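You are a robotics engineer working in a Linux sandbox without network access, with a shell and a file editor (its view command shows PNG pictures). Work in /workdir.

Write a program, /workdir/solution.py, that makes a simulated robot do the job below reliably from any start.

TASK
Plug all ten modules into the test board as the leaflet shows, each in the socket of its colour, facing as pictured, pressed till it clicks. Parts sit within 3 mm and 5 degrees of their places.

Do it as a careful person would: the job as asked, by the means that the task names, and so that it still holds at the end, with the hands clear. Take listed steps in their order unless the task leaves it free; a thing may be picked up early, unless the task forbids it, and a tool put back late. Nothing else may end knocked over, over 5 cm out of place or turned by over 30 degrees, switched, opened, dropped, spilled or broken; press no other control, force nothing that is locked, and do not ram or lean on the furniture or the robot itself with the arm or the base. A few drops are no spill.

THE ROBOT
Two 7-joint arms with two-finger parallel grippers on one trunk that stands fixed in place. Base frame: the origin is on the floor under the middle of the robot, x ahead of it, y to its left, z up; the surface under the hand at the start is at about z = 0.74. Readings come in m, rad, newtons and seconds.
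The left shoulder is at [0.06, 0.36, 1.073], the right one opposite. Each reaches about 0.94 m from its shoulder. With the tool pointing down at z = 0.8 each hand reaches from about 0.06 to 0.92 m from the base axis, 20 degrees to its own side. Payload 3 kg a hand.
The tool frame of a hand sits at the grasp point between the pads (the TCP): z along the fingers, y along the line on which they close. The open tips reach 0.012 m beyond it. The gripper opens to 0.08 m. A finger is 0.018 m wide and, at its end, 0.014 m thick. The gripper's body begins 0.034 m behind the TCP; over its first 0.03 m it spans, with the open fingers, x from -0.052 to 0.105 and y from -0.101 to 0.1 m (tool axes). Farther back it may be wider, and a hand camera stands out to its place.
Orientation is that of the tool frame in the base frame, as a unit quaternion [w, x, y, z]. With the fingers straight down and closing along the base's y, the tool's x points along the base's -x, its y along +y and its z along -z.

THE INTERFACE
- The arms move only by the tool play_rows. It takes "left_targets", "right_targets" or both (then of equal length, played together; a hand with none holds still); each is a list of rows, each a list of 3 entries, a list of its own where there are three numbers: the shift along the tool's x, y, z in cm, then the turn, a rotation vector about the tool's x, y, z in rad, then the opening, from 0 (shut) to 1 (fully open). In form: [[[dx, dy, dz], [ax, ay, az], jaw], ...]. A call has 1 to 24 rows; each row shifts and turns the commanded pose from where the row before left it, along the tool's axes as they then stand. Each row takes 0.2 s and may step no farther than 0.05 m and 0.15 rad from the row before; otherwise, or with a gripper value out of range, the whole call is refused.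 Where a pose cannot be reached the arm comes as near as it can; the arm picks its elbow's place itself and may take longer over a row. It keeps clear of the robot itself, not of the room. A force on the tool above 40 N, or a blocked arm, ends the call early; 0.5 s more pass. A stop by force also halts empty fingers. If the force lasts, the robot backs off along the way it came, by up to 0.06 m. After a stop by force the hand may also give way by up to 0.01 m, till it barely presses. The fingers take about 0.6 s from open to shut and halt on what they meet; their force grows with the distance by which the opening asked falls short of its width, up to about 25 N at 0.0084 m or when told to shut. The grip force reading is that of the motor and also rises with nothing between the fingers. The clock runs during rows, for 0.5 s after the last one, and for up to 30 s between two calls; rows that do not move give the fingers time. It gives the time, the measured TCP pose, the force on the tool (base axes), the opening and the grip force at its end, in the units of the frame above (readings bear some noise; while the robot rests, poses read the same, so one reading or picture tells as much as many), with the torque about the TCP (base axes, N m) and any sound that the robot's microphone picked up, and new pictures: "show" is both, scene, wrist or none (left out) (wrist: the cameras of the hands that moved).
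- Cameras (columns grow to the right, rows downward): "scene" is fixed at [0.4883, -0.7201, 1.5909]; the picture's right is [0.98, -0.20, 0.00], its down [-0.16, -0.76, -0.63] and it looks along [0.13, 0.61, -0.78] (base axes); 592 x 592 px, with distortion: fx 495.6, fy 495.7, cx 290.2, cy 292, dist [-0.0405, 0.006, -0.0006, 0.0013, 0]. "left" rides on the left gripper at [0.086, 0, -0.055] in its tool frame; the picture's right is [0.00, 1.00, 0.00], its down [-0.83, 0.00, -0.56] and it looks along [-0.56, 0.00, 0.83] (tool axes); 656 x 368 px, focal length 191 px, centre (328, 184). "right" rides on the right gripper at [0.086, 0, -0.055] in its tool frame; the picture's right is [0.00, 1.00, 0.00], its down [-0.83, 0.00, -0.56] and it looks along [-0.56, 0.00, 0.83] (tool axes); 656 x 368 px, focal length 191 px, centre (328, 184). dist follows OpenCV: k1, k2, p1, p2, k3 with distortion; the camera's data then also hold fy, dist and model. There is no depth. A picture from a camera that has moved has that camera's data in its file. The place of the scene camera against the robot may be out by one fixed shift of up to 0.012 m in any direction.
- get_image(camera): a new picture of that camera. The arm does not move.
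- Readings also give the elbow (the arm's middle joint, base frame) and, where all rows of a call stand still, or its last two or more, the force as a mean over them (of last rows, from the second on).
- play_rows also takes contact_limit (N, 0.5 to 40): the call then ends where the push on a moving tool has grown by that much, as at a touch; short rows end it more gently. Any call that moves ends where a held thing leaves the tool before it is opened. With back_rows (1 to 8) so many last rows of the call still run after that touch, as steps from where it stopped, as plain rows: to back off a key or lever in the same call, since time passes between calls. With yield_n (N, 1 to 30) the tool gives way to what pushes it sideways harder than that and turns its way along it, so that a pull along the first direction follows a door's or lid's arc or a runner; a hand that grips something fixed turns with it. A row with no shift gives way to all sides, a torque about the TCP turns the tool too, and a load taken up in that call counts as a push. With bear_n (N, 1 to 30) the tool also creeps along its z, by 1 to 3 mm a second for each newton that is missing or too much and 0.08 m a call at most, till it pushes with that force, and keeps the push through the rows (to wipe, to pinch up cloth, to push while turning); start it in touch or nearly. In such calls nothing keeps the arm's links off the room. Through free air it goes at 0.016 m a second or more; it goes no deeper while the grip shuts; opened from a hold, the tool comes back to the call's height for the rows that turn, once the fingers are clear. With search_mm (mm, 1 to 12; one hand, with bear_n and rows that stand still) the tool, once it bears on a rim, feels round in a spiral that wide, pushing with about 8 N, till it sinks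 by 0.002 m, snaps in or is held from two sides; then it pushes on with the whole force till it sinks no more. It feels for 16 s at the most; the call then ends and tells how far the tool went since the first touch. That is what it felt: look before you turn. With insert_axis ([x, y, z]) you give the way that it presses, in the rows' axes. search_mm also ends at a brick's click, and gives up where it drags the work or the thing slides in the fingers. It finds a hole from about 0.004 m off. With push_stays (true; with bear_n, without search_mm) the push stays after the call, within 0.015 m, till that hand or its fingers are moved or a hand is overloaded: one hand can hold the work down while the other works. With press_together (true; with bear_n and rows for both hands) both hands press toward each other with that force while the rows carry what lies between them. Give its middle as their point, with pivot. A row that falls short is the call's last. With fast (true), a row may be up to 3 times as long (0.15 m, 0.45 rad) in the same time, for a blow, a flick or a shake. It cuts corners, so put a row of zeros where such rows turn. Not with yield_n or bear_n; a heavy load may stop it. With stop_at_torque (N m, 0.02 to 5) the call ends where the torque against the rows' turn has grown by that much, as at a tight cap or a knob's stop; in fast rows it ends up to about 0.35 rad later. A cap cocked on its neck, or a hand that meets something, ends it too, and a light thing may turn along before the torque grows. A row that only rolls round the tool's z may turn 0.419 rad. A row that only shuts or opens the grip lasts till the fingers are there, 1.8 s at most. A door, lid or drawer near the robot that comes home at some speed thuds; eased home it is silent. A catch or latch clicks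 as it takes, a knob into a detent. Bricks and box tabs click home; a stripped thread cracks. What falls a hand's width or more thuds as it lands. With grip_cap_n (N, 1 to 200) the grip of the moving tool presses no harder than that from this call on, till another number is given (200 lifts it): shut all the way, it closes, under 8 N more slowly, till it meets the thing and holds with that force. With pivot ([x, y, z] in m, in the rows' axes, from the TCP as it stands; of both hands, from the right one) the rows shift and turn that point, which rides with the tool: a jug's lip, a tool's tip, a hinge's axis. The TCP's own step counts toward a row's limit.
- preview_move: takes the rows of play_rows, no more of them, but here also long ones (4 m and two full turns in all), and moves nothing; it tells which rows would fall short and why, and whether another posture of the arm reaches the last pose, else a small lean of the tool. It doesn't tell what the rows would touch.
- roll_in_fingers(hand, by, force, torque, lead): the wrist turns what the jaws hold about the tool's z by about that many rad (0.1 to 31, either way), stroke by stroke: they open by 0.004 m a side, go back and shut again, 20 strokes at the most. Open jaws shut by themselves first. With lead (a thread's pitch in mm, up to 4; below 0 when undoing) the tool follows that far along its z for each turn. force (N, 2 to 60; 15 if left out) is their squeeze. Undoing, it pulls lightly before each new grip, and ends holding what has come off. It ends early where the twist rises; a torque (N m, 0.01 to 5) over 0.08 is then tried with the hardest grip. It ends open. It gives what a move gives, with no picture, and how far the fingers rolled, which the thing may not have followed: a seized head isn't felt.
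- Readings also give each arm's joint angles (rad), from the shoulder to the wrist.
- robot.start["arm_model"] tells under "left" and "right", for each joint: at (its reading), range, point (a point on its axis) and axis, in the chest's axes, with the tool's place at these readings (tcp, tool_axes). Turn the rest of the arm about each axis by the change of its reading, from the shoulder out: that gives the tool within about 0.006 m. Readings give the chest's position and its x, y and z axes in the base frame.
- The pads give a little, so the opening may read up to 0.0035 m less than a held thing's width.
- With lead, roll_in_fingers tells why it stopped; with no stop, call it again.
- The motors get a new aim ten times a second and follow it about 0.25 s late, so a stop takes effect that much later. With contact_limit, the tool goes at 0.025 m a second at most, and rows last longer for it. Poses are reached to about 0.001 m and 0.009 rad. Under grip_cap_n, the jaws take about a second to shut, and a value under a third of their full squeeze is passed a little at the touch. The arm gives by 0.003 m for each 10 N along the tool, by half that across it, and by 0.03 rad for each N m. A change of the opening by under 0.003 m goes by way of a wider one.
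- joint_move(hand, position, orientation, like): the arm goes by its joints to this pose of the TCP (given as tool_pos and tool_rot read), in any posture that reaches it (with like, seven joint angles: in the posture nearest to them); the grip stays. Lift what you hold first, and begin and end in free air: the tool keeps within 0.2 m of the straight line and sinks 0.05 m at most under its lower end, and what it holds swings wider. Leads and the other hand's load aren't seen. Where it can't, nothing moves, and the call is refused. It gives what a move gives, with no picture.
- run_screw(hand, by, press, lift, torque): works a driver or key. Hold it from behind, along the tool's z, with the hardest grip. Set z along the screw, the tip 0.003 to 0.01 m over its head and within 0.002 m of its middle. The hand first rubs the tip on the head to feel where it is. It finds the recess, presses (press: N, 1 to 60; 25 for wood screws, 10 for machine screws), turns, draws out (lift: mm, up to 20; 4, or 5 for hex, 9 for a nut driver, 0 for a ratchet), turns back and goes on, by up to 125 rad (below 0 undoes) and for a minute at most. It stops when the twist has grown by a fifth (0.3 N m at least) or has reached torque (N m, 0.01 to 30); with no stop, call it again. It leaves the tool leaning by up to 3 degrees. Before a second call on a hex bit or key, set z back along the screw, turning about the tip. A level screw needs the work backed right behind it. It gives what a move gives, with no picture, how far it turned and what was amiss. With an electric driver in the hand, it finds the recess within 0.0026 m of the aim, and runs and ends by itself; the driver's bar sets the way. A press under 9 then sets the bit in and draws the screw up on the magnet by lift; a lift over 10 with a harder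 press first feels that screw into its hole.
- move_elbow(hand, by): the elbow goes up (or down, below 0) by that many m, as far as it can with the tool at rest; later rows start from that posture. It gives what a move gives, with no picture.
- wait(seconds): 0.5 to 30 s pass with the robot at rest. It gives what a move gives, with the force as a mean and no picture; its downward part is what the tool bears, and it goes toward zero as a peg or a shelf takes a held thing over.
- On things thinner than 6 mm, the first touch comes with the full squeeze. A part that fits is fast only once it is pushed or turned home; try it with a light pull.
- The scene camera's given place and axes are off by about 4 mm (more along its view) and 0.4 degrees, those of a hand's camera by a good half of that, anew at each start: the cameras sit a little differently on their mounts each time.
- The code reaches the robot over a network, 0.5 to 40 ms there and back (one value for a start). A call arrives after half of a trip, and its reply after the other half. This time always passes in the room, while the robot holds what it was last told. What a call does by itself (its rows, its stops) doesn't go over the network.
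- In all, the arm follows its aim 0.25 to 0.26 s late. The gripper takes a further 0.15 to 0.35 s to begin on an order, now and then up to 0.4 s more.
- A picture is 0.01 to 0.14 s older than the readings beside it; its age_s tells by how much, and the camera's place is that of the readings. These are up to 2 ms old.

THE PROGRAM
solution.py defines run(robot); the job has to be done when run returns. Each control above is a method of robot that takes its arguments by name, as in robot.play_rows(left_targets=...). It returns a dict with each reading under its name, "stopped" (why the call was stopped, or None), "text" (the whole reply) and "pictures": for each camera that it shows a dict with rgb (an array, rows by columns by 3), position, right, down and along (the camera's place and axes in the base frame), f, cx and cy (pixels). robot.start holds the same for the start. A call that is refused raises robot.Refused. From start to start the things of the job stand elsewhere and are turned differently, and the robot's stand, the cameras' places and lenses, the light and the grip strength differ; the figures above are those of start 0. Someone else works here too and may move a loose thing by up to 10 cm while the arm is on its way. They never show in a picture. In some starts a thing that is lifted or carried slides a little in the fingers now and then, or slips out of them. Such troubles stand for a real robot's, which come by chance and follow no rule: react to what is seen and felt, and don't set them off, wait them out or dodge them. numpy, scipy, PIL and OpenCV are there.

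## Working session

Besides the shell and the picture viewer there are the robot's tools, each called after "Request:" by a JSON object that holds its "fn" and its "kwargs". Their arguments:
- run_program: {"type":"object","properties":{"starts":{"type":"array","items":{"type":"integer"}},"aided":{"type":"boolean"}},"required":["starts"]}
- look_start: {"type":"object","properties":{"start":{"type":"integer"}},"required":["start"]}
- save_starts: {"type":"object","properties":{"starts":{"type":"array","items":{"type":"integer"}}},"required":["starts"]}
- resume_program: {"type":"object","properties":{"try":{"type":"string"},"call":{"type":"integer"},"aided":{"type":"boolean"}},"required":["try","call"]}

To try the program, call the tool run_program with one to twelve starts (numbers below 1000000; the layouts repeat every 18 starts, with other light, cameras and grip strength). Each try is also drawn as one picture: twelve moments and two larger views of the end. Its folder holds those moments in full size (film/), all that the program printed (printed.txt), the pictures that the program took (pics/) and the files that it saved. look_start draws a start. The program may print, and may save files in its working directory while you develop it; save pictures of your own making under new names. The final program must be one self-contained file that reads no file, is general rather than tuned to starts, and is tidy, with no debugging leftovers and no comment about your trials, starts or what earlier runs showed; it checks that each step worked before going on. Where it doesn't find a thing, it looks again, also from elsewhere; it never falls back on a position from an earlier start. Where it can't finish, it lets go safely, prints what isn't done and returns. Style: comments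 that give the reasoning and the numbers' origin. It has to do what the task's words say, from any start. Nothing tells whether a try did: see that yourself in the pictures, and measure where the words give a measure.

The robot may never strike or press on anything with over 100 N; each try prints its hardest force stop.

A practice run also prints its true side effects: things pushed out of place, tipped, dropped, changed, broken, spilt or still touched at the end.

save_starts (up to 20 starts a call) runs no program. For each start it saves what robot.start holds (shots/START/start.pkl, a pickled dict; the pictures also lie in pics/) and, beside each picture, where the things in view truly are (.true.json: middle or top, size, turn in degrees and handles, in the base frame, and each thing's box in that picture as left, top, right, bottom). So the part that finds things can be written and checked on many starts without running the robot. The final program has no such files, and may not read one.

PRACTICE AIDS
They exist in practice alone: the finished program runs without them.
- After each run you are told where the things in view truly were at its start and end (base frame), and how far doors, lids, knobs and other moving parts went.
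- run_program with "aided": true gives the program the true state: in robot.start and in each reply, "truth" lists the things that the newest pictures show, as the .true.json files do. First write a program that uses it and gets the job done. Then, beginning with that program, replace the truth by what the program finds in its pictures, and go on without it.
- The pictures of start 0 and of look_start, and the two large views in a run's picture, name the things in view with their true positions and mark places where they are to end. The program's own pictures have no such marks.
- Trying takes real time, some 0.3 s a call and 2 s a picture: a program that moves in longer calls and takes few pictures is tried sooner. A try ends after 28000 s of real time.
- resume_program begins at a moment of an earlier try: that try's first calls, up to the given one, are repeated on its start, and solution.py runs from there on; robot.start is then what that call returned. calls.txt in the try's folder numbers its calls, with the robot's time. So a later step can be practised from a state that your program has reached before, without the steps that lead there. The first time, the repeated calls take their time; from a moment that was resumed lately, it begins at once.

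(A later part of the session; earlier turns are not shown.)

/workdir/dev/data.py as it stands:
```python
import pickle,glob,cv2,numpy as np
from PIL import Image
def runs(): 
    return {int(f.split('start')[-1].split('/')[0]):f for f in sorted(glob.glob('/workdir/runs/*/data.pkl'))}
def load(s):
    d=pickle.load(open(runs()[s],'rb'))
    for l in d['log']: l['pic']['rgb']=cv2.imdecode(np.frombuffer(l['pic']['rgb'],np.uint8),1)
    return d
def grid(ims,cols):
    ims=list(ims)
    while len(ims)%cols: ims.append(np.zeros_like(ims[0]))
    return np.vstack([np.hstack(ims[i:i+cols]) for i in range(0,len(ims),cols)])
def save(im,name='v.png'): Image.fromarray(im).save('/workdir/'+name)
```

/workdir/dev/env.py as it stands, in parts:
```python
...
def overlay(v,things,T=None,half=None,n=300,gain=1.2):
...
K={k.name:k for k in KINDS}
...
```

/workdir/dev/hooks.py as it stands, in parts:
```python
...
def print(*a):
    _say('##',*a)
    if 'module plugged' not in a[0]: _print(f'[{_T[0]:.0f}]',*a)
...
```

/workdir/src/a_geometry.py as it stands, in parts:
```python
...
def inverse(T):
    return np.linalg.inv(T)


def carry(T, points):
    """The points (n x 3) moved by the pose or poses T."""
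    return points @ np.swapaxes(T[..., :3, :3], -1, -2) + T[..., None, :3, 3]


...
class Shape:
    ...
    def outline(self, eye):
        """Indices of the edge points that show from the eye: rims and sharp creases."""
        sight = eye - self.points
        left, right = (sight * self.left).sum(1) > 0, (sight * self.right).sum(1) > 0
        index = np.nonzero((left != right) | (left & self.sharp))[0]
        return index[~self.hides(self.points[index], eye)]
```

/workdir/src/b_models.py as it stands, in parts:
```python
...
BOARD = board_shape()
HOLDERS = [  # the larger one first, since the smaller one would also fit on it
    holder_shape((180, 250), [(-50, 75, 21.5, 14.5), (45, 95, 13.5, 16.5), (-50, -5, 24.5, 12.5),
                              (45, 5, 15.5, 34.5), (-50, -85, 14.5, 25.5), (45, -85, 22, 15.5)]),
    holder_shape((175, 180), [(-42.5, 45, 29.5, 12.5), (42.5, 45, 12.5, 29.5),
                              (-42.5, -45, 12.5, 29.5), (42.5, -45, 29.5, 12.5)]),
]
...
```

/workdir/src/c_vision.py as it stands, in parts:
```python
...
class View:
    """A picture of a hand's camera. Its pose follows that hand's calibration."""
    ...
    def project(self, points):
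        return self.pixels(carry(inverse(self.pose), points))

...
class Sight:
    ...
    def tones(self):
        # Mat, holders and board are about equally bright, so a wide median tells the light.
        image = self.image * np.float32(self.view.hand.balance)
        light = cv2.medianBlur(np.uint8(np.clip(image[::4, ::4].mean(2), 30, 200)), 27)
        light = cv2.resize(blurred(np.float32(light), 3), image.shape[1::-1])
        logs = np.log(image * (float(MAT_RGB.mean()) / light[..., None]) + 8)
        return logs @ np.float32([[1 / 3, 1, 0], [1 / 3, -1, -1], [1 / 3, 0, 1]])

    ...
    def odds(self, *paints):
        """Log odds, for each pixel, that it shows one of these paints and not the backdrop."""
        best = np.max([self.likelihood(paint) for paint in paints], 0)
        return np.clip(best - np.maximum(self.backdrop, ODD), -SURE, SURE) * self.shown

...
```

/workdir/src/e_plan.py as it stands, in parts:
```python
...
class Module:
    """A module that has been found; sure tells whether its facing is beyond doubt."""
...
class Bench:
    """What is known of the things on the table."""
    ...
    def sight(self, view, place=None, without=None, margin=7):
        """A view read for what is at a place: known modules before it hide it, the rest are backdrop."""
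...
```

```bash
cd /workdir; grep -v "^\[ *[0-9.]*\]   \(c[0-9]\|pic\)" runs/013_start12/log.txt | cut -c1-230 | head -120
```

```text
[   0.0] SURVEY
[   0.0] PARK
[  33.2] PARK
[  99.8] PARK
[ 126.0] shows True [0.59, 0.55, 0.55] board [0.6609, -0.04, 0.74] [[0.4, 0.7, 1.4], [-0.4, -0.7, 0.5]]
[ 147.2] RECOGNISE [1.084, 0.312, 0.758]
[ 147.2] believes False blue [1.117, 0.261, 0.765] up [-0.65, 0.71, -0.28] 3009 [2.9, 2.9, 2.9] 0.07
[ 165.3] RECOGNISE [1.1, 0.272, 0.758]
[ 165.3] believes False blue [1.114, 0.216, 0.778] up [-0.71, 0.7, -0.09] 2946 [3.0, 2.9, 2.9] 0.01
[ 165.3] PARK
[ 203.3] RECOGNISE [0.524, -0.208, 0.758]
[ 203.3] believes True teal [0.524, -0.21, 0.74] up [0.0, -0.03, 1.0] 4089 [2.5, 1.6, 2.6] 0.55
[ 203.3] facing teal True 3 TRUE d[0.4, 0.6, 0.0] yaw-0 tilt2/0
[ 223.8] RECOGNISE [0.408, -0.212, 0.758]
[ 223.8] believes True beige [0.408, -0.212, 0.74] up [0.0, 0.01, 1.0] 2791 [2.6, 2.6, 2.8] 0.51
[ 223.8] facing beige True 3 TRUE d[1.1, -0.0, 0.1] yaw0 tilt1/0
[ 245.0] RECOGNISE [0.484, -0.428, 0.758]
[ 245.0] believes True white [0.483, -0.427, 0.74] up [0.01, 0.02, 1.0] 1935 [2.6, 2.7, 2.7] 0.67
[ 245.0] facing white True 3 TRUE d[0.1, 0.4, 0.0] yaw0 tilt1/0
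[ 271.1] RECOGNISE [1.084, -0.456, 0.758]
[ 271.1] believes False blue [1.106, -0.462, 0.771] up [-0.65, 0.75, 0.08] 3131 [3.0, 3.0, 3.0] 0.05
[ 295.9] RECOGNISE [0.756, -0.72, 0.758]
[ 295.9] believes False blue [0.764, -0.754, 0.749] up [0.35, 0.93, 0.09] 2370 [2.4, 2.3, 2.7] 0.03
[ 315.4] RECOGNISE [0.828, -0.72, 0.758]
[ 315.4] believes False blue [0.825, -0.78, 0.75] up [-0.41, 0.91, 0.06] 2674 [2.9, 2.4, 2.7] 0.02
[ 336.0] RECOGNISE [0.58, -0.72, 0.758]
[ 336.0] believes False blue [0.572, -0.763, 0.75] up [-0.34, 0.94, 0.01] 2306 [2.3, 2.7, 2.4] 0.04
[ 355.6] RECOGNISE [0.712, -0.72, 0.758]
[ 355.6] believes False blue [0.723, -0.765, 0.748] up [-0.15, 0.98, 0.15] 2409 [2.6, 2.7, 2.2] 0.03
[ 378.5] RECOGNISE [0.64, -0.168, 0.758]
[ 378.5] believes True purple [0.637, -0.165, 0.745] up [-0.55, -0.21, 0.81] 2834 [2.1, 2.6, 2.0] 0.52
[ 378.5] facing purple True 3 TRUE d[1.1, 0.0, 0.5] yaw-1 tilt35/34
[ 378.5] PARK
[ 410.8] RECOGNISE [0.756, 0.196, 0.758]
[ 410.8] believes True blue [0.751, 0.193, 0.746] up [0.0, -0.02, 1.0] 2259 [2.4, 1.9, 1.9] 0.56
[ 410.8] facing blue True 3 TRUE d[0.1, -0.4, 0.0] yaw0 tilt1/0
[ 410.8] PARK
[ 436.9] RECOGNISE [0.992, -0.616, 0.758]
[ 436.9] believes False blue [1.028, -0.615, 0.777] up [-0.77, 0.54, -0.34] 2794 [2.7, 2.6, 2.8] 0.06
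[ 436.9] PARK
[ 464.8] RECOGNISE [0.608, 0.128, 0.758]
[ 464.8] believes True blue [0.608, 0.127, 0.74] up [-0.0, -0.03, 1.0] 2328 [2.2, 1.8, 2.3] 0.49
[ 464.8] facing blue True 3 TRUE d[0.5, -0.2, -0.1] yaw-1 tilt1/0
[ 464.8] SURVEY
[ 508.6] PARK
[ 555.3] shows True [0.6, 0.53, 0.56] board [0.6609, -0.04, 0.74] [[0.4, 0.7, 1.4], [-0.4, -0.7, 0.5]]
[ 569.5] RECOGNISE [1.008, -0.576, 0.758]
[ 569.5] believes False blue [1.013, -0.568, 0.794] up [0.42, 0.71, -0.57] 2549 [2.7, 2.2, 2.8] 0.06
[ 589.9] RECOGNISE [0.936, -0.72, 0.758]
[ 589.9] believes False blue [0.893, -0.798, 0.759] up [-0.27, 0.91, -0.31] 2448 [2.7, 1.9, 2.7] 0.01
[ 611.3] RECOGNISE [0.884, -0.72, 0.758]
[ 611.3] believes False blue [0.889, -0.743, 0.753] up [0.51, 0.86, 0.04] 2314 [2.9, 1.6, 2.4] 0.02
[ 630.8] RECOGNISE [0.828, -0.72, 0.758]
[ 630.8] believes False blue [0.844, -0.749, 0.746] up [0.24, 0.96, 0.16] 2611 [2.8, 2.2, 2.7] 0.03
[ 653.0] RECOGNISE [0.784, -0.72, 0.758]
[ 653.0] believes False blue [0.809, -0.756, 0.744] up [0.18, 0.8, 0.57] 2644 [2.5, 2.5, 3.0] 0.03
[ 683.8] RECOGNISE [1.084, -0.404, 0.758]
[ 683.8] believes False blue [1.131, -0.35, 0.768] up [0.8, 0.59, 0.14] 3008 [3.0, 3.0, 3.0] 0.02
[ 712.4] RECOGNISE [1.084, -0.492, 0.758]
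[ 712.4] believes False blue [1.116, -0.446, 0.767] up [0.64, 0.73, -0.23] 3053 [3.0, 3.0, 3.0] 0.03
[ 712.4] PARK
[ 745.7] RECOGNISE [1.084, 0.436, 0.758]
[ 745.7] believes False blue [1.092, 0.405, 0.777] up [0.65, 0.71, 0.25] 2808 [2.9, 2.9, 2.4] 0.03
[ 745.7] PICK blue left cost 0.9 axis 0 pitch 5 lean 5 [-0.0, -2.0, 28.0] open 46 socket (-80, 42) goal [0.7522, 0.1941, 0.774]
[ 775.6] confirms True blue off [0.4] [2.1] 0.67 TRUE d[0.1, -0.5, 0.0] yaw0 tilt0/0
[ 803.9] inhand blue ([0.0, 3.6, -4.2], [-4.5, -0.0, -0.0]) [1.3] 0.49 exp TRUE d[1.7, 0.5, -0.4] yaw0 tilt0/0 seen TRUE d[6.7, 0.5, -4.6] yaw0 tilt4/0
[ 803.9] brought [0.7029, 0.04, 0.7563] up [-0.0, -0.0, 1.0] tcp goal [0.6949, 0.04, 0.788] lean 1
[ 824.9] inhand blue ([-0.0, 3.2, -4.3], [-12.2, -0.0, 0.0]) [1.1] 0.45 exp TRUE d[6.9, 0.5, -3.9] yaw0 tilt0/5 seen TRUE d[13.9, 0.5, -8.6] yaw0 tilt12/5
[ 824.9] brought [0.7029, 0.04, 0.7563] up [-0.0, 0.0, 1.0] tcp goal [0.6844, 0.04, 0.7891] lean 12
[ 842.7] ## setback: the blue module did not go in
[ 842.7] RECOVER
[ 845.8] PUT_DOWN
[ 858.8] inhand blue ([0.0, -3.9, 1.7], [-1.0, 0.0, 0.0]) [1.7] 0.4 exp TRUE d[15.4, 0.7, -6.4] yaw-0 tilt0/17 seen TRUE d[11.8, 0.8, -4.7] yaw-0 tilt1/17
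[ 858.8] brought [0.5, 0.0, 0.74] up [0.0, -0.0, 1.0] tcp goal [0.4848, -0.0, 0.7708] lean 13
[ 899.5] RECOGNISE [0.5, 0.0, 0.762]
[ 899.5] believes True blue [0.491, -0.0, 0.746] up [0.01, 1.0, 0.03] 3455 [2.4, 2.8, 2.6] 0.56
[ 899.5] facing blue True 3 TRUE d[0.6, -0.4, 0.2] yaw-0 tilt88/90
[ 899.5] believes False blue [0.491, -0.0, 0.746] up [0.0, 1.0, 0.02] 559 [-0.0, -0.2, -0.1] 0.56
[ 899.5] LEAD [0.5, 0.0, 0.762]
[ 917.0] RECOGNISE [0.5, 0.0, 0.762]
[ 917.0] believes False blue [0.49, -0.0, 0.746] up [0.01, 1.0, 0.03] 570 [-0.1, -0.0, -0.1] 0.52
[ 917.0]   preview: left hand would fall short: row 20, 22, 23 (row 20: joint 4 at its end (1 is at the shoulder); short by 0.01 m and 0.0 rad; another posture of the arm reaches the last pose)
[ 917.0]   preview: left hand would fall short: row 20, 22, 23 (row 20: joint 4 at its end (1 is at the shoulder); short by 0.016 m and 0.017 rad; another posture of the arm reaches the last pose)
[ 917.0]   preview: left hand would fall short: row 23 (row 23: joint 4 at its end (1 is at the shoulder); short by 0.007 m and 0.0 rad; another posture of the arm reaches the last pose)
[ 917.0]   preview: left hand would fall short: row 20, 22, 23 (row 20: joint 4 at its end (1 is at the shoulder); short by 0.017 m and 0.017 rad; another posture of the arm reaches the last pose)
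[ 917.0]   preview: left hand would fall short: row 20, 22, 23 (row 20: the arm would meet the robot's body; short by 0.005 m and 0.0 rad; another posture of the arm reaches the last pose)
[ 917.0]   preview: left hand would fall short: row 20, 22, 23 (row 20: joint 4 at its end (1 is at the shoulder); short by 0.006 m and 0.017 rad; another posture of the arm reaches the last pose)
[ 940.8] RECOGNISE [0.26, 0.244, 0.758]
[ 940.8] believes False blue [0.203, 0.26, 0.75] up [-0.7, 0.72, 0.05] 2080 [1.2, 2.5, 2.8] 0.08
[ 968.2] RECOGNISE [0.824, 0.02, 0.758]
[ 968.2] believes True blue [0.811, 0.014, 0.74] up [0.0, -0.0, 1.0] 2390 [1.9, 2.2, 2.1] 0.56
[ 968.2] facing blue True 3 TRUE d[0.1, -0.3, -0.2] yaw-0 tilt0/0
[ 987.4] RECOGNISE [0.784, 0.004, 0.758]
[ 987.4] believes False blue [0.811, 0.015, 0.74] up [0.01, -0.02, 1.0] 411 [-0.3, -0.1, -0.0] 0.53
[ 987.4] PARK
[1024.3] RECOGNISE [0.496, -0.304, 0.758]
[1024.3] believes True yellow [0.496, -0.297, 0.74] up [-0.01, 0.0, 1.0] 1474 [2.2, 2.5, 2.3] 0.61
[1024.3] facing yellow False 3 TRUE d[1.0, 0.4, -0.3] yaw-179 tilt1/0
[1034.2] facing yellow False 4 TRUE d[0.9, 0.3, -0.3] yaw1 tilt0/0
[1041.6] facing yellow False 5 TRUE d[0.9, 0.3, -0.3] yaw0 tilt1/0
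[1055.9] RECOGNISE [0.452, -0.056, 0.758]
[1055.9] believes True blue [0.451, -0.05, 0.74] up [0.01, -0.01, 1.0] 2298 [2.1, 1.7, 2.5] 0.45
[1055.9] facing blue True 3 TRUE d[-0.1, 0.4, -0.2] yaw0 tilt1/0
[1055.9] PARK
[1092.6] RECOGNISE [0.268, 0.088, 0.758]
[1092.6] believes False blue [0.181, 0.023, 0.76] up [0.49, 0.83, -0.28] 2533 [2.6, 2.8, 2.4] 0.05
[1092.6] PARK
[1120.9] RECOGNISE [0.58, -0.22, 0.758]
[1120.9] believes False black [0.555, -0.214, 0.75] up [-0.71, 0.69, -0.15] -59 [-0.1, -0.5, -0.6] 0.16
[1139.1] RECOGNISE [0.636, -0.108, 0.758]
[1139.1] believes False purple [0.64, -0.111, 0.756] up [0.08, -0.99, -0.09] -250 [-1.5, -1.4, -1.4] 0.23
[1139.1] PARK
[1151.6] PICK blue left cost 10.3 axis 0 pitch 90 lean 2 [0.0, 10.0, 10.0] open 46 socket None goal [0.4809, -0.0004, 0.7559]
[1173.2] confirms True blue off [0.3] [2.7] 0.53 TRUE d[0.6, -0.4, 0.2] yaw-0 tilt88/90
[1180.3] PUT_DOWN
[1192.5] inhand blue ([-0.0, -2.2, 9.1], [4.5, 0.0, 0.0]) [2.5] 0.36 exp TRUE d[0.8, 0.2, 0.0] yaw-0 tilt90/91 seen TRUE d[-8.2, 0.2, -3.6] yaw-0 tilt95/91
[1192.5] brought [0.5225, 0.04, 0.746] up [0.0, 1.0, 0.0] tcp goal [0.5225, 0.04, 0.7582] lean 5
[1233.4] RECOGNISE [0.5, 0.04, 0.746]
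[1233.4] believes True blue [0.532, 0.04, 0.746] up [0.0, 1.0, 0.04] 3451 [2.9, 2.7, 2.7] 0.47
[1233.4] facing blue True 3 TRUE d[1.4, -0.4, 0.8] yaw-0 tilt88/90
```

```bash
cd /workdir/dev; cat > jl.py <<'EOF'
from env import *
class FH:
    def __init__(s,side): s.side=side
def job(run):
    f=glob.glob(f'/workdir/runs/{run}/job.pkl')[0]; J=pickle.load(open(f,'rb')); J['H']={k:FH(k) for k in('left','right')}
    for k,h in J['H'].items(): h.mount,h.offset,h.balance=J['state']['hands'][k]
    return J
def view(J,i):
    p=J['pics'][i]; v=View.__new__(View); v.hand=J['H'][p['side']]; v.rgb=cv2.imdecode(np.frombuffer(p['jpg'],np.uint8),1); v.focal=p['f']; v.centre=p['centre']; v.told=p['told']; v.width=p['width']; v.id=i; v.truth=p['truth']; return v
def bench(J,st=None):
    st=st or J['state']; b=Bench(); b.board=st['fix'][0]; b.leaflet=st['leaf']; b.fixtures=list(zip([BOARD]+HOLDERS,st['fix'])); b.ground=np.float32(J['ground']); b.region=J['region']
    for n,T,so in st['mods']: m=Module(K[n],T,True); m.socket=so; b.modules.append(m)
    for k,h in J['H'].items(): h.mount,h.offset,h.balance=st['hands'][k]
    return b
def oddsim(o): return cv2.applyColorMap(np.uint8((o+3)/6*255),cv2.COLORMAP_JET)[...,::-1]
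EOF
cat > dbg2.py <<'EOF'
from jl import *
J=job('013_start12'); b=bench(J,J['log'][0]['state']); print({k:h.balance for k,h in J['H'].items()})
ims=[]
for i in (0,3,4,10,11,22):
    v=view(J,i); s=b.sight(v); ims+=[v.rgb,oddsim(s.odds('blue'))]
    print(i,np.median(s.tones[:150].reshape(-1,3),0))
save(cv2.resize(grid(ims,4),None,fx=0.7,fy=0.7,interpolation=cv2.INTER_AREA))
EOF
python dbg2.py
```

```text
{'left': array([0.93270263, 0.94644788, 0.98148767]), 'right': array([0.84885356, 0.88013053, 0.93508665])}
0 [ 4.4457145  -0.19139194  0.261693  ]
3 [ 4.450384   -0.19301319  0.2600057 ]
4 [ 4.451501   -0.19734645  0.25806236]
10 [ 4.447843   -0.18947768  0.2557609 ]
11 [ 4.447717   -0.1885786   0.25766277]
22 [ 4.4543133  -0.17966509  0.00619102]
```

View /workdir/v.png

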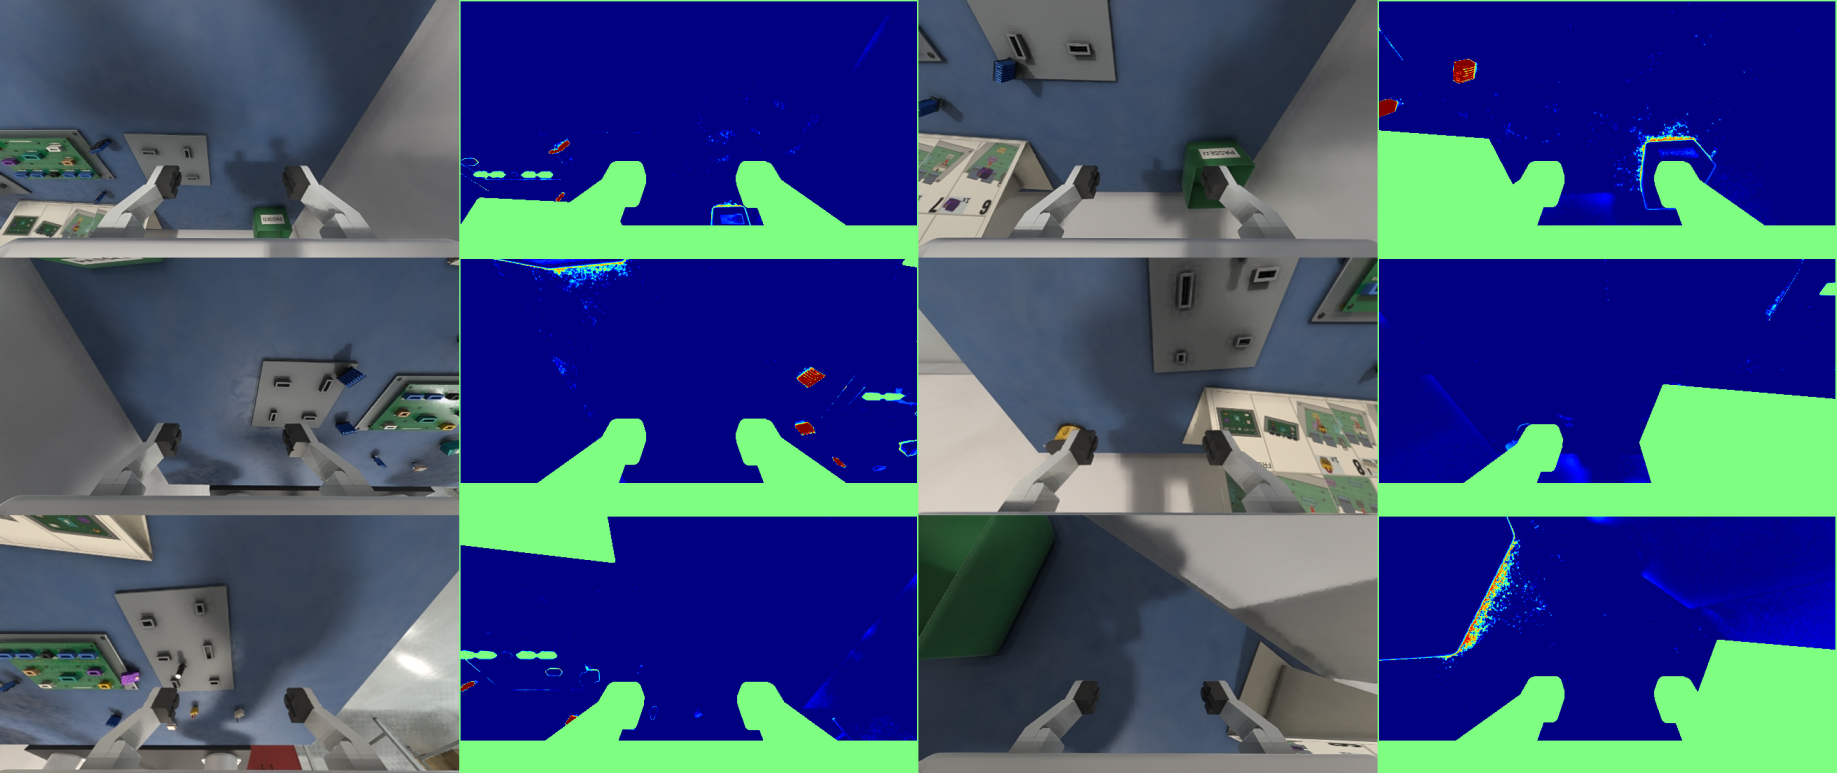

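```bash
cd /workdir/dev; cat > dbg3.py <<'EOF'
from jl import *
ims=[]
for run in sys.argv[1:]:
    J=job(run)
    for l in [l for l in J['log'] if l['tag']=='follow'][:9]:
        b=bench(J,l['state']); v=view(J,l['pics'][0]); k=K[l['kind']]
        a=overlay(v,[(k.shape,l['T'])],half=55,n=300)
        uv=v.project(carry(l['T'],k.shape.corners)); c=(uv.min(0)+uv.max(0))/2; kk=300/110; M=np.array([[kk,0,150-kk*c[0]],[0,kk,150-kk*c[1]]])
        i=k.shape.outline((inverse(l['out'])@v.pose)[:3,3])
        for u in v.project(carry(l['out'],k.shape.points[i]))@M[:,:2].T+M[:,2]:
            x,y=int(round(u[0])),int(round(u[1]))
            if 0<=x<300 and 0<=y<300: a[y,x]=(0,255,0)
        cv2.putText(a,f"{l['t']:.0f} {err(l['T'],l['out'])[0]}",(3,14),0,0.45,(255,255,0)); ims.append(a)
save(grid(ims,6))
EOF
python dbg3.py 013_start12 013_start2; grep -h inhand ../runs/013_start2/log.txt | cut -c1-200
```

```text
[ 828.3] inhand blue ([0.0, 0.8, -2.1], [0.0, 0.0, 0.0]) [1.7] 0.37 exp TRUE d[-0.0, 0.0, 1.3] yaw-1 tilt0/1 seen TRUE d[0.6, -0.6, -0.8] yaw-1 tilt0/1
[ 916.5] inhand yellow ([0.0, -0.2, -0.9], [1.5, 0.0, -0.0]) [1.9] 0.67 exp TRUE d[-0.4, 0.6, 0.3] yaw-0 tilt0/2 seen TRUE d[-0.0, -0.0, -0.6] yaw-0 tilt2/2
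[1019.0] inhand blue ([7.2, 0.0, -6.6], [-0.0, -1.9, -0.0]) [0.6] 0.48 exp TRUE d[0.6, -1.2, 0.5] yaw-0 tilt0/0 seen TRUE d[0.5, -7.8, -6.1] yaw-0 tilt2/0
[1060.0] inhand blue ([0.4, 0.0, -1.1], [-0.0, 2.1, -0.0]) [0.6] 0.56 exp TRUE d[-0.2, -7.4, -7.1] yaw0 tilt0/2 seen TRUE d[-0.2, -8.4, -8.2] yaw0 tilt2/2
[1102.5] inhand blue ([7.9, 0.0, -6.8], [-0.0, -2.8, 0.0]) [2.2] 0.47 exp TRUE d[0.7, -9.2, -7.3] yaw-0 tilt0/0 seen TRUE d[0.6, -16.2, -14.1] yaw-0 tilt3/0
[1199.1] inhand blue ([-6.4, -0.0, -2.2], [0.0, 5.1, 0.0]) [0.1] 0.17 exp TRUE d[-0.2, -0.6, -0.6] yaw0 tilt0/0 seen TRUE d[-0.2, 4.2, -2.9] yaw0 tilt5/0
[1543.9] inhand blue ([4.9, -0.0, -4.5], [-0.0, -0.5, 0.0]) [0.6] 0.58 exp TRUE d[0.7, -1.7, -0.9] yaw0 tilt0/1 seen TRUE d[0.7, -6.4, -5.4] yaw0 tilt1/1
[1789.4] inhand blue ([0.0, -2.9, -0.1], [-3.4, 0.0, -0.0]) [1.6] 0.5 exp TRUE d[1.3, -0.8, -0.1] yaw0 tilt0/0 seen TRUE d[-0.6, -0.8, -0.3] yaw0 tilt3/0
[1849.7] inhand blue ([2.9, -0.0, -1.3], [-0.0, -12.5, -0.0]) [0.4] 0.17 exp TRUE d[-0.6, -0.1, 0.1] yaw0 tilt0/1 seen TRUE d[-0.6, 0.9, -1.7] yaw0 tilt13/1
[1864.9] inhand blue ([-13.3, 0.0, -0.2], [-0.0, 18.8, -0.0]) [2.0] 0.42 exp TRUE d[-1.0, 1.3, -1.5] yaw-0 tilt0/12 seen TRUE d[-4.7, 7.8, -2.7] yaw-0 tilt19/12
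[1963.7] inhand blue ([-0.0, 0.0, -1.9], [-0.0, -4.7, 0.0]) [0.2] 0.19 exp TRUE d[-0.5, -0.9, 0.6] yaw0 tilt0/0 seen TRUE d[-0.5, 0.7, -1.4] yaw0 tilt5/0
```

View /workdir/v.png

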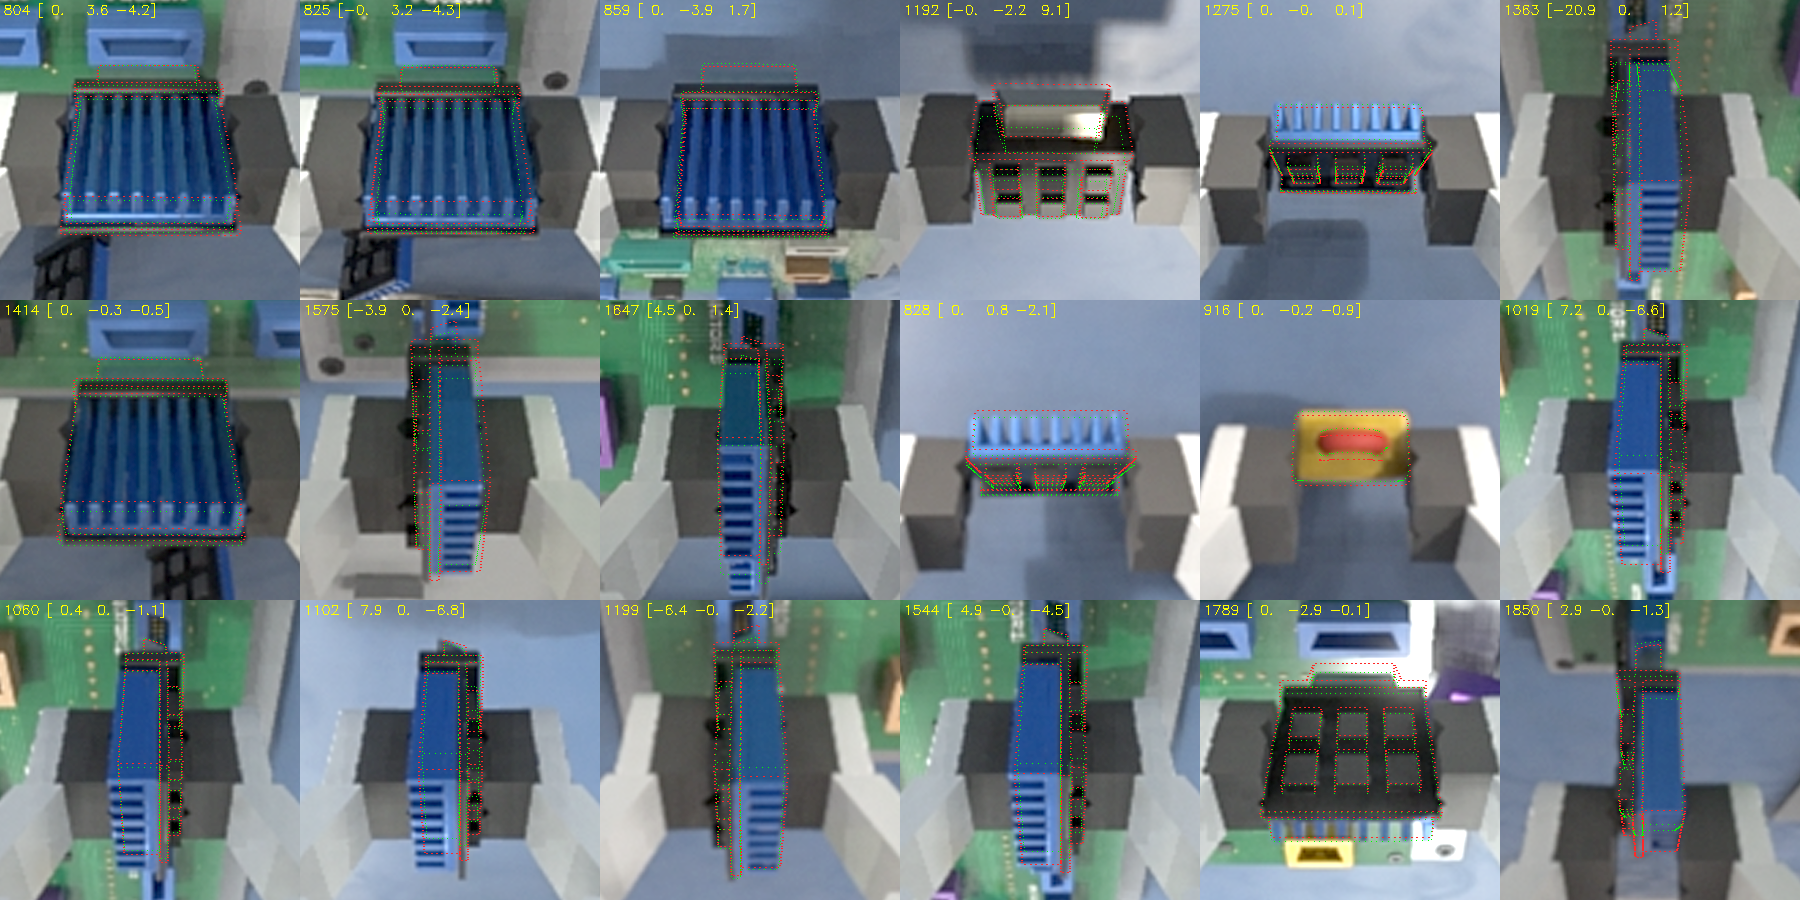

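```bash
cd /workdir; ls; ls src dev runs; wc -l src/*; cat mk.sh; cat src/a_geometry*
```

```text
__pycache__
dev
m0.png
m1.png
mk.sh
pics
runs
shots
solution.py
src
start0
tab.py
v.png
v1.png
v2.png
v3.png
dev:
am.py
am2.py
ba.py
brd.py
cache
col.pkl
collect_main.py
colours.py
colstat.py
data.py
dbg1.py
dbg2.py
dbg3.py
em.py
env.py
faces.py
fing.py
fit.py
fitboard.py
fitmods.py
fitunder.py
geo.py
handmask.py
he11.npy
hooks.py
jl.py
lab.pkl
label.py
lay.py
laypic.py
leaf.py
lib0.py
m11.pkl
models.py
mods.py
mont.py
orb.py
orth.py
ortho.py
paintfit.py
perhand.py
pock.py
purp.py
show.py
showmod.py
showodds.py
tbench.py
tfix.py
tmap.py
tmod.py
tones.py
tplan.py
truefit.py
tspots.py

runs:
002_start1
004_start9
005_start11
006_start11
007_start11
008_start29
009_start29
010_start108
010_start109
010_start124
011_start110
011_start111
011_start112
011_start113
011_start114
011_start115
011_start116
011_start117
012_start118
012_start119
012_start120
012_start121
012_start122
012_start123
012_start125
012_start126
012_start127
012_start133
012_start142
013_start12
013_start2

src:
a_geometry.py
b_models.py
c_vision.py
d_hand.py
e_plan.py
f_job.py
  144 src/a_geometry.py
  110 src/b_models.py
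  497 src/c_vision.py
  170 src/d_hand.py
  380 src/e_plan.py
  360 src/f_job.py
 1661 total
#!/bin/sh
# mk.sh: final program; mk.sh dev [extra]: with logging hooks
cd /workdir
if [ "$1" = dev ]; then cat src/*.py dev/hooks.py $2 > solution.py; else cat src/*.py > solution.py; fi
python -m py_compile solution.py && wc -l solution.py
import collections
import contextlib
import functools
import itertools

import cv2
import numpy as np
from scipy import ndimage
from scipy.spatial import ConvexHull
from scipy.spatial.transform import Rotation

MM = 1e-3
DEG = np.pi / 180
X, Y, Z = np.eye(3)
TABLE = 0.740  # height of the mat, as felt with the finger tips


# ------------------------------------------------------------------ geometry

def turn(vector):
    """Rotation matrix (or matrices) of a rotation vector."""
    return Rotation.from_rotvec(vector).as_matrix()


def turn_vector(matrix):
    return Rotation.from_matrix(matrix).as_rotvec()


def unit(v):
    return v / np.maximum(np.linalg.norm(v, axis=-1, keepdims=True), 1e-12)


def pose(position=(0, 0, 0), rotation=np.eye(3)):
    """A 4 x 4 pose; broadcasts over leading axes."""
    position, rotation = np.asarray(position, float), np.asarray(rotation)
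    T = np.zeros(np.broadcast_shapes(position.shape[:-1], rotation.shape[:-2]) + (4, 4))
    T[..., :3, :3], T[..., :3, 3], T[..., 3, 3] = rotation, position, 1
    return T


def inverse(T):
    return np.linalg.inv(T)


def carry(T, points):
    """The points (n x 3) moved by the pose or poses T."""
    return points @ np.swapaxes(T[..., :3, :3], -1, -2) + T[..., None, :3, 3]


def spread(n):
    """n directions spread evenly over the sphere (Fibonacci spiral)."""
    z = 1 - (2 * np.arange(n) + 1) / n
    a = np.arange(n) * np.pi * (3 - 5 ** 0.5)
    return np.stack([np.sqrt(1 - z * z) * np.cos(a), np.sqrt(1 - z * z) * np.sin(a), z], 1)


class Solid:
    """A convex piece of one paint, given by its corners in mm."""

    def __init__(self, paint, corners):
        self.paint = paint
        hull = ConvexHull(np.asarray(corners, float) * MM)
        self.corners = hull.points[hull.vertices]
        self.triangles, self.facing = hull.points[hull.simplices], hull.equations[:, :3]
        _, first = np.unique(np.round(self.facing, 4) + 0.0, axis=0, return_index=True)
        self.planes = hull.equations[first]
        self.edges = [(*np.delete(self.triangles[i], k, 0), self.facing[i], self.facing[j])
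                      for i, around in enumerate(hull.neighbors) for k, j in enumerate(around)
                      if i < j and self.facing[i] @ self.facing[j] < 0.9999]


def box(paint, xs, ys, zs, bevel=0.0):
    """A box; a single number for a side means that length, centred on zero."""
    spans = np.array([(-s / 2, s / 2) if np.isscalar(s) else s for s in (xs, ys, zs)], float)
    middle, half = spans.mean(1), np.ptp(spans, axis=1) / 2
    return Solid(paint, [middle + np.array(sign) * (half - bevel * (1 - axis))
                         for sign in itertools.product((-1, 1), repeat=3) for axis in np.eye(3)])


def prism(paint, outline, zs):
    return Solid(paint, [(x, y, z) for x, y in outline for z in zs])


def disc(paint, x, y, radius, zs, sides=12):
    a = (np.arange(sides) + 0.5) * 2 * np.pi / sides
    return prism(paint, zip(x + radius * np.cos(a), y + radius * np.sin(a)), zs)


def trapezoid(paint, front, back, depth, zs, x=0.0, y=0.0):
    return prism(paint, [(x + s * w / 2, y + d / 2) for s in (-1, 1)
                         for w, d in ((front, -depth), (back, depth))], zs)


class Shape:
    """Solids that move together, with points sampled along their edges."""

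    def __init__(self, solids, step=1.0 * MM):
        self.solids = solids
        self.corners = np.vstack([s.corners for s in solids])
        self.planes = np.vstack([s.planes for s in solids]).astype(np.float32)
        self.first = np.cumsum([0] + [len(s.planes) for s in solids[:-1]])
        rows = []
        for k, solid in enumerate(solids):
            for a, b, left, right in solid.edges:
                length = np.linalg.norm(b - a)
                n = int(length / step + 0.7)
                rows += [(*(a + (b - a) * (i + 0.5) / n), *(b - a) / length, *left, *right, k)
                         for i in range(n)]
        rows = np.array(rows)
        # An edge buried in, or running on flush into, a solid of the same paint shows nothing.
        paints = np.array([s.paint for s in solids])
        owner = rows[:, 12].astype(int)
        twins = (paints[owner, None] == paints) & (owner[:, None] != np.arange(len(solids)))
        rows = rows[~(twins & (self.gaps(rows[:, :3]) < 0.01 * MM)).any(1)]
        self.points, self.tangents, self.left, self.right = np.split(rows[:, :12], 4, axis=1)
        self.owner = rows[:, 12].astype(int)
        self.sharp = (self.left * self.right).sum(1) < 0.45

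    def gaps(self, points):
        """About how far each point lies outside each solid (below zero: inside)."""
        heights = points.astype(np.float32) @ self.planes[:, :3].T + self.planes[:, 3]
        return np.maximum.reduceat(heights, self.first, axis=-1)

    def entries(self, starts, rays, shrink=0.0):
        """Where, in ray lengths, each ray enters each solid; infinite where it misses."""
        heights = starts.astype(np.float32) @ self.planes[:, :3].T + (self.planes[:, 3] + shrink)
        slopes = rays.astype(np.float32) @ self.planes[:, :3].T
        slopes[slopes == 0] = 1e-12
        t = -heights / slopes
        enter = np.maximum.reduceat(np.where(slopes < 0, t, 0), self.first, axis=-1)
        leave = np.minimum.reduceat(np.where(slopes > 0, t, np.inf), self.first, axis=-1)
        return np.where(enter < leave, enter, np.inf)

    def hides(self, points, eye):
        """Whether the shape stands between each point and the eye."""
        return self.entries(points, eye - points, 0.02 * MM).min(-1) < 1

    def outline(self, eye):
        """Indices of the edge points that show from the eye: rims and sharp creases."""
        sight = eye - self.points
        left, right = (sight * self.left).sum(1) > 0, (sight * self.right).sum(1) > 0
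        index = np.nonzero((left != right) | (left & self.sharp))[0]
        return index[~self.hides(self.points[index], eye)]
```

```bash
cd /workdir; cat src/b_models*
```

```text
# -------------------------------------------------------------------- models
# Sizes are in mm, measured by fitting edges to hand camera pictures. A module's frame lies in
# the middle of its pin's foot, and when it is plugged its axes are the board's: x to the
# right, y away from the robot. Pins and sockets are trapezoids with the wide side in front.

def wire_loop():
    """The red loop on the power plug: five bends of a wire 4 mm thick."""
    bends = [(25, 0)] + [(29.6, a) for a in np.radians([0, 45, 90, 135, 180])] + [(25, np.pi)]
    u = np.radians(np.arange(22.5, 360, 45))
    radius = 4.5 + 2 * np.cos(u)
    rings = [np.stack([radius * np.cos(a), 2 * np.sin(u), z + radius * np.sin(a)], 1)
             for z, a in bends]
    return [Solid("red", np.vstack(pair)) for pair in zip(rings, rings[1:])]


class Kind:
    """A kind of module: its looks, the part that can be gripped and its sockets."""

    def __init__(self, name, pin, body, sockets, housing, solids):
        self.name, self.pin, self.sockets, self.housing = name, pin, sockets, housing
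        self.shape = Shape([trapezoid("pin", *pin, (0, 9))] + solids)
        self.hull = self.shape.corners[ConvexHull(self.shape.corners).vertices]
        self.paints = sorted({solid.paint for solid in self.shape.solids})
        width, depth, bottom, top = body
        self.body = np.array([[-width / 2, -depth / 2, bottom], [width / 2, depth / 2, top]]) * MM
        self.middle = self.body.mean(0)


# In the leaflet's order. The features stand where the leaflet has them.
KINDS = [
    Kind("blue", (22, 18, 5), (30, 12, 9, 36), [(-80, 42), (-40, 42), (40, 42), (80, 42)],
         (27.7, 12.3),
         [box("black", 30, 12, (9, 11)), box("black", 30, (1, 2.6), (11, 36)),
          box("blue", 28, (-6, 1), (13, 35))]
         + [box("black", (x - 2.8, x + 2.8), (2.6, 5), (z - 3.5, z + 3.5))
            for x in (-9, 0, 9) for z in (19, 29)]),
    Kind("black", (9, 6, 6), (13.2, 13.2, 12, 36), [(0, 42)], (15.4, 13.6),
         [box("black", 16, 14, (9, 12)), disc("black", 0, 0, 6.6, (12, 35.5)),
          disc("white", 0, 0, 5.2, (35.5, 36)), box("stripe", 3.6, (-6.7, -6), (14, 34))]),
    Kind("teal", (27, 23.5, 8), (36, 36, 9, 28), [(0, -22.3)], (33.7, 14.1),
         [box("teal", 36, 36, (9, 28), 1.5), box("white", 6.3, (-6.4, 1.6), (28, 28.2)),
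          prism("white", [(-8, 1.6), (8, 1.6), (0, 12)], (28, 28.2))]
         + [disc("black", x, y, 1.8, (28, 28.2), 8) for x in (-13.2, 13.2) for y in (-13.2, 13.2)]),
    Kind("beige", (14, 10, 7), (26, 26, 9, 22), [(-68, -3.6)], (19.9, 13.3),
         [box("metal", 26, 26, (9, 16)), box("beige", 24, 24, (16, 22), 0.7),
          box("white", 17, 17, (22, 22.1)), disc("metal", 0, -2.6, 1.3, (22.1, 22.5), 8)]),
    Kind("purple", (18, 14.5, 6.8), (32, 22, 9, 24), [(68, -3.7)], (24.4, 13.7),
         [box("purple", 32, 22, (9, 20)), disc("gold", 11.3, 0, 3, (20, 24))]
         + [box("purple", (-16, 6), (y - 0.8, y + 0.8), (20, 24)) for y in np.linspace(-10, 10, 7)]),
    Kind("white", (17, 13.5, 4.8), (28, 14, 9, 24), [(-68, -46.3)], (24, 11),
         [box("white", 28, 14, (9, 24), 1), disc("gold", 9.5, 0, 2.4, (24, 26.5), 6),
          disc("black", 9.5, 0, 1.5, (26.5, 37), 8)]),
    Kind("yellow", (14.5, 11, 8), (21, 12, 9, 25), [(68, -46.3)], (21.2, 14.6),
         [box("yellow", 21, 12, (9, 25), 1)] + wire_loop()),
]

SEAT, RIM = 16.3 * MM, 24.6 * MM  # over the table: a plugged module's foot, a socket's rim


def board_shape():
    solids = [box("steel", 243, 163.4, (0, 5.8)), box("green", 200, 136, (14.4, 16))]
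    for kind in KINDS:
        (w, d), (front, back, depth) = kind.housing, kind.pin
        for x, y in kind.sockets:
            solids += [box(kind.name, (x - w / 2, x + w / 2), (y - d / 2, y + d / 2), (16, 24.6)),
                       trapezoid("hole", front + 0.5, back + 0.4, depth + 0.4, (24.6, 24.7), x, y)]
    return Shape(solids, 2 * MM)


def holder_shape(size, pockets):
    solids = [box("grey", *size, (0, 6))]
    for x, y, w, d in pockets:
        solids += [box(paint, (x - w / 2 + wall, x + w / 2 - wall), (y - d / 2 + wall, y + d / 2 - wall), zs)
                   for paint, wall, zs in (("pocket", 0, (6, 16)), ("hole", 3, (16, 16.1)))]
    return Shape(solids, 2 * MM)


BOARD = board_shape()
HOLDERS = [  # the larger one first, since the smaller one would also fit on it
    holder_shape((180, 250), [(-50, 75, 21.5, 14.5), (45, 95, 13.5, 16.5), (-50, -5, 24.5, 12.5),
                              (45, 5, 15.5, 34.5), (-50, -85, 14.5, 25.5), (45, -85, 22, 15.5)]),
    holder_shape((175, 180), [(-42.5, 45, 29.5, 12.5), (42.5, 45, 12.5, 29.5),
                              (-42.5, -45, 12.5, 29.5), (42.5, -45, 29.5, 12.5)]),
]
# The leaflet leans back by 30 degrees; its frame lies under the middle of its lower edge.
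LEAFLET = Shape([Solid("paper", [(x, y, z) for x in (-210, 210)
                                 for y, z in ((0, 0), (0, 5), (150, 265), (193, 0))])], 5 * MM)


# The hand camera in the tool's frame; its axes are the picture's right, down and along.
LENS = pose((0.086, 0, -0.055), turn(-34 * DEG * Y) @ turn(90 * DEG * Z))


@functools.lru_cache(None)
def hand_shape(inner, outer):
    """The hand with its fingers anywhere between two openings (mm), in the tool's frame."""
    solids = [Solid("hand", [(x, y, z) for y in (-101, 101)
                             for x, z in ((-32, -34), (32, -34), (-52, -42), (-52, -90), (45, -90))]),
              Solid("hand", [(x, y, z) for y in (-25, 25)
                             for x, z in ((30, -40), (70, -46), (99, -51), (106, -64), (30, -100))]),
              disc("hand", 0, 0, 62, (-260, -90), 8)]
    for side in (-1, 1):
        near, far = side * inner / 2, side * (outer / 2 + 14.5)
        solids += [Solid("hand", [(s * x, y, z) for s in (-1, 1) for y in (near, far)
                                  for x, z in ((6.5, 12.3), (9.2, 9), (9.2, -6))]),
                   Solid("hand", [(s * x, y, z) for s in (-1, 1) for x, y, z in (
                       (9.5, near + side * 9, -4), (9.5, far, -4),
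                       (13, near + side * 9, -34), (13, far + side * 18, -34))])]
    return Shape(solids, 3 * MM)
```

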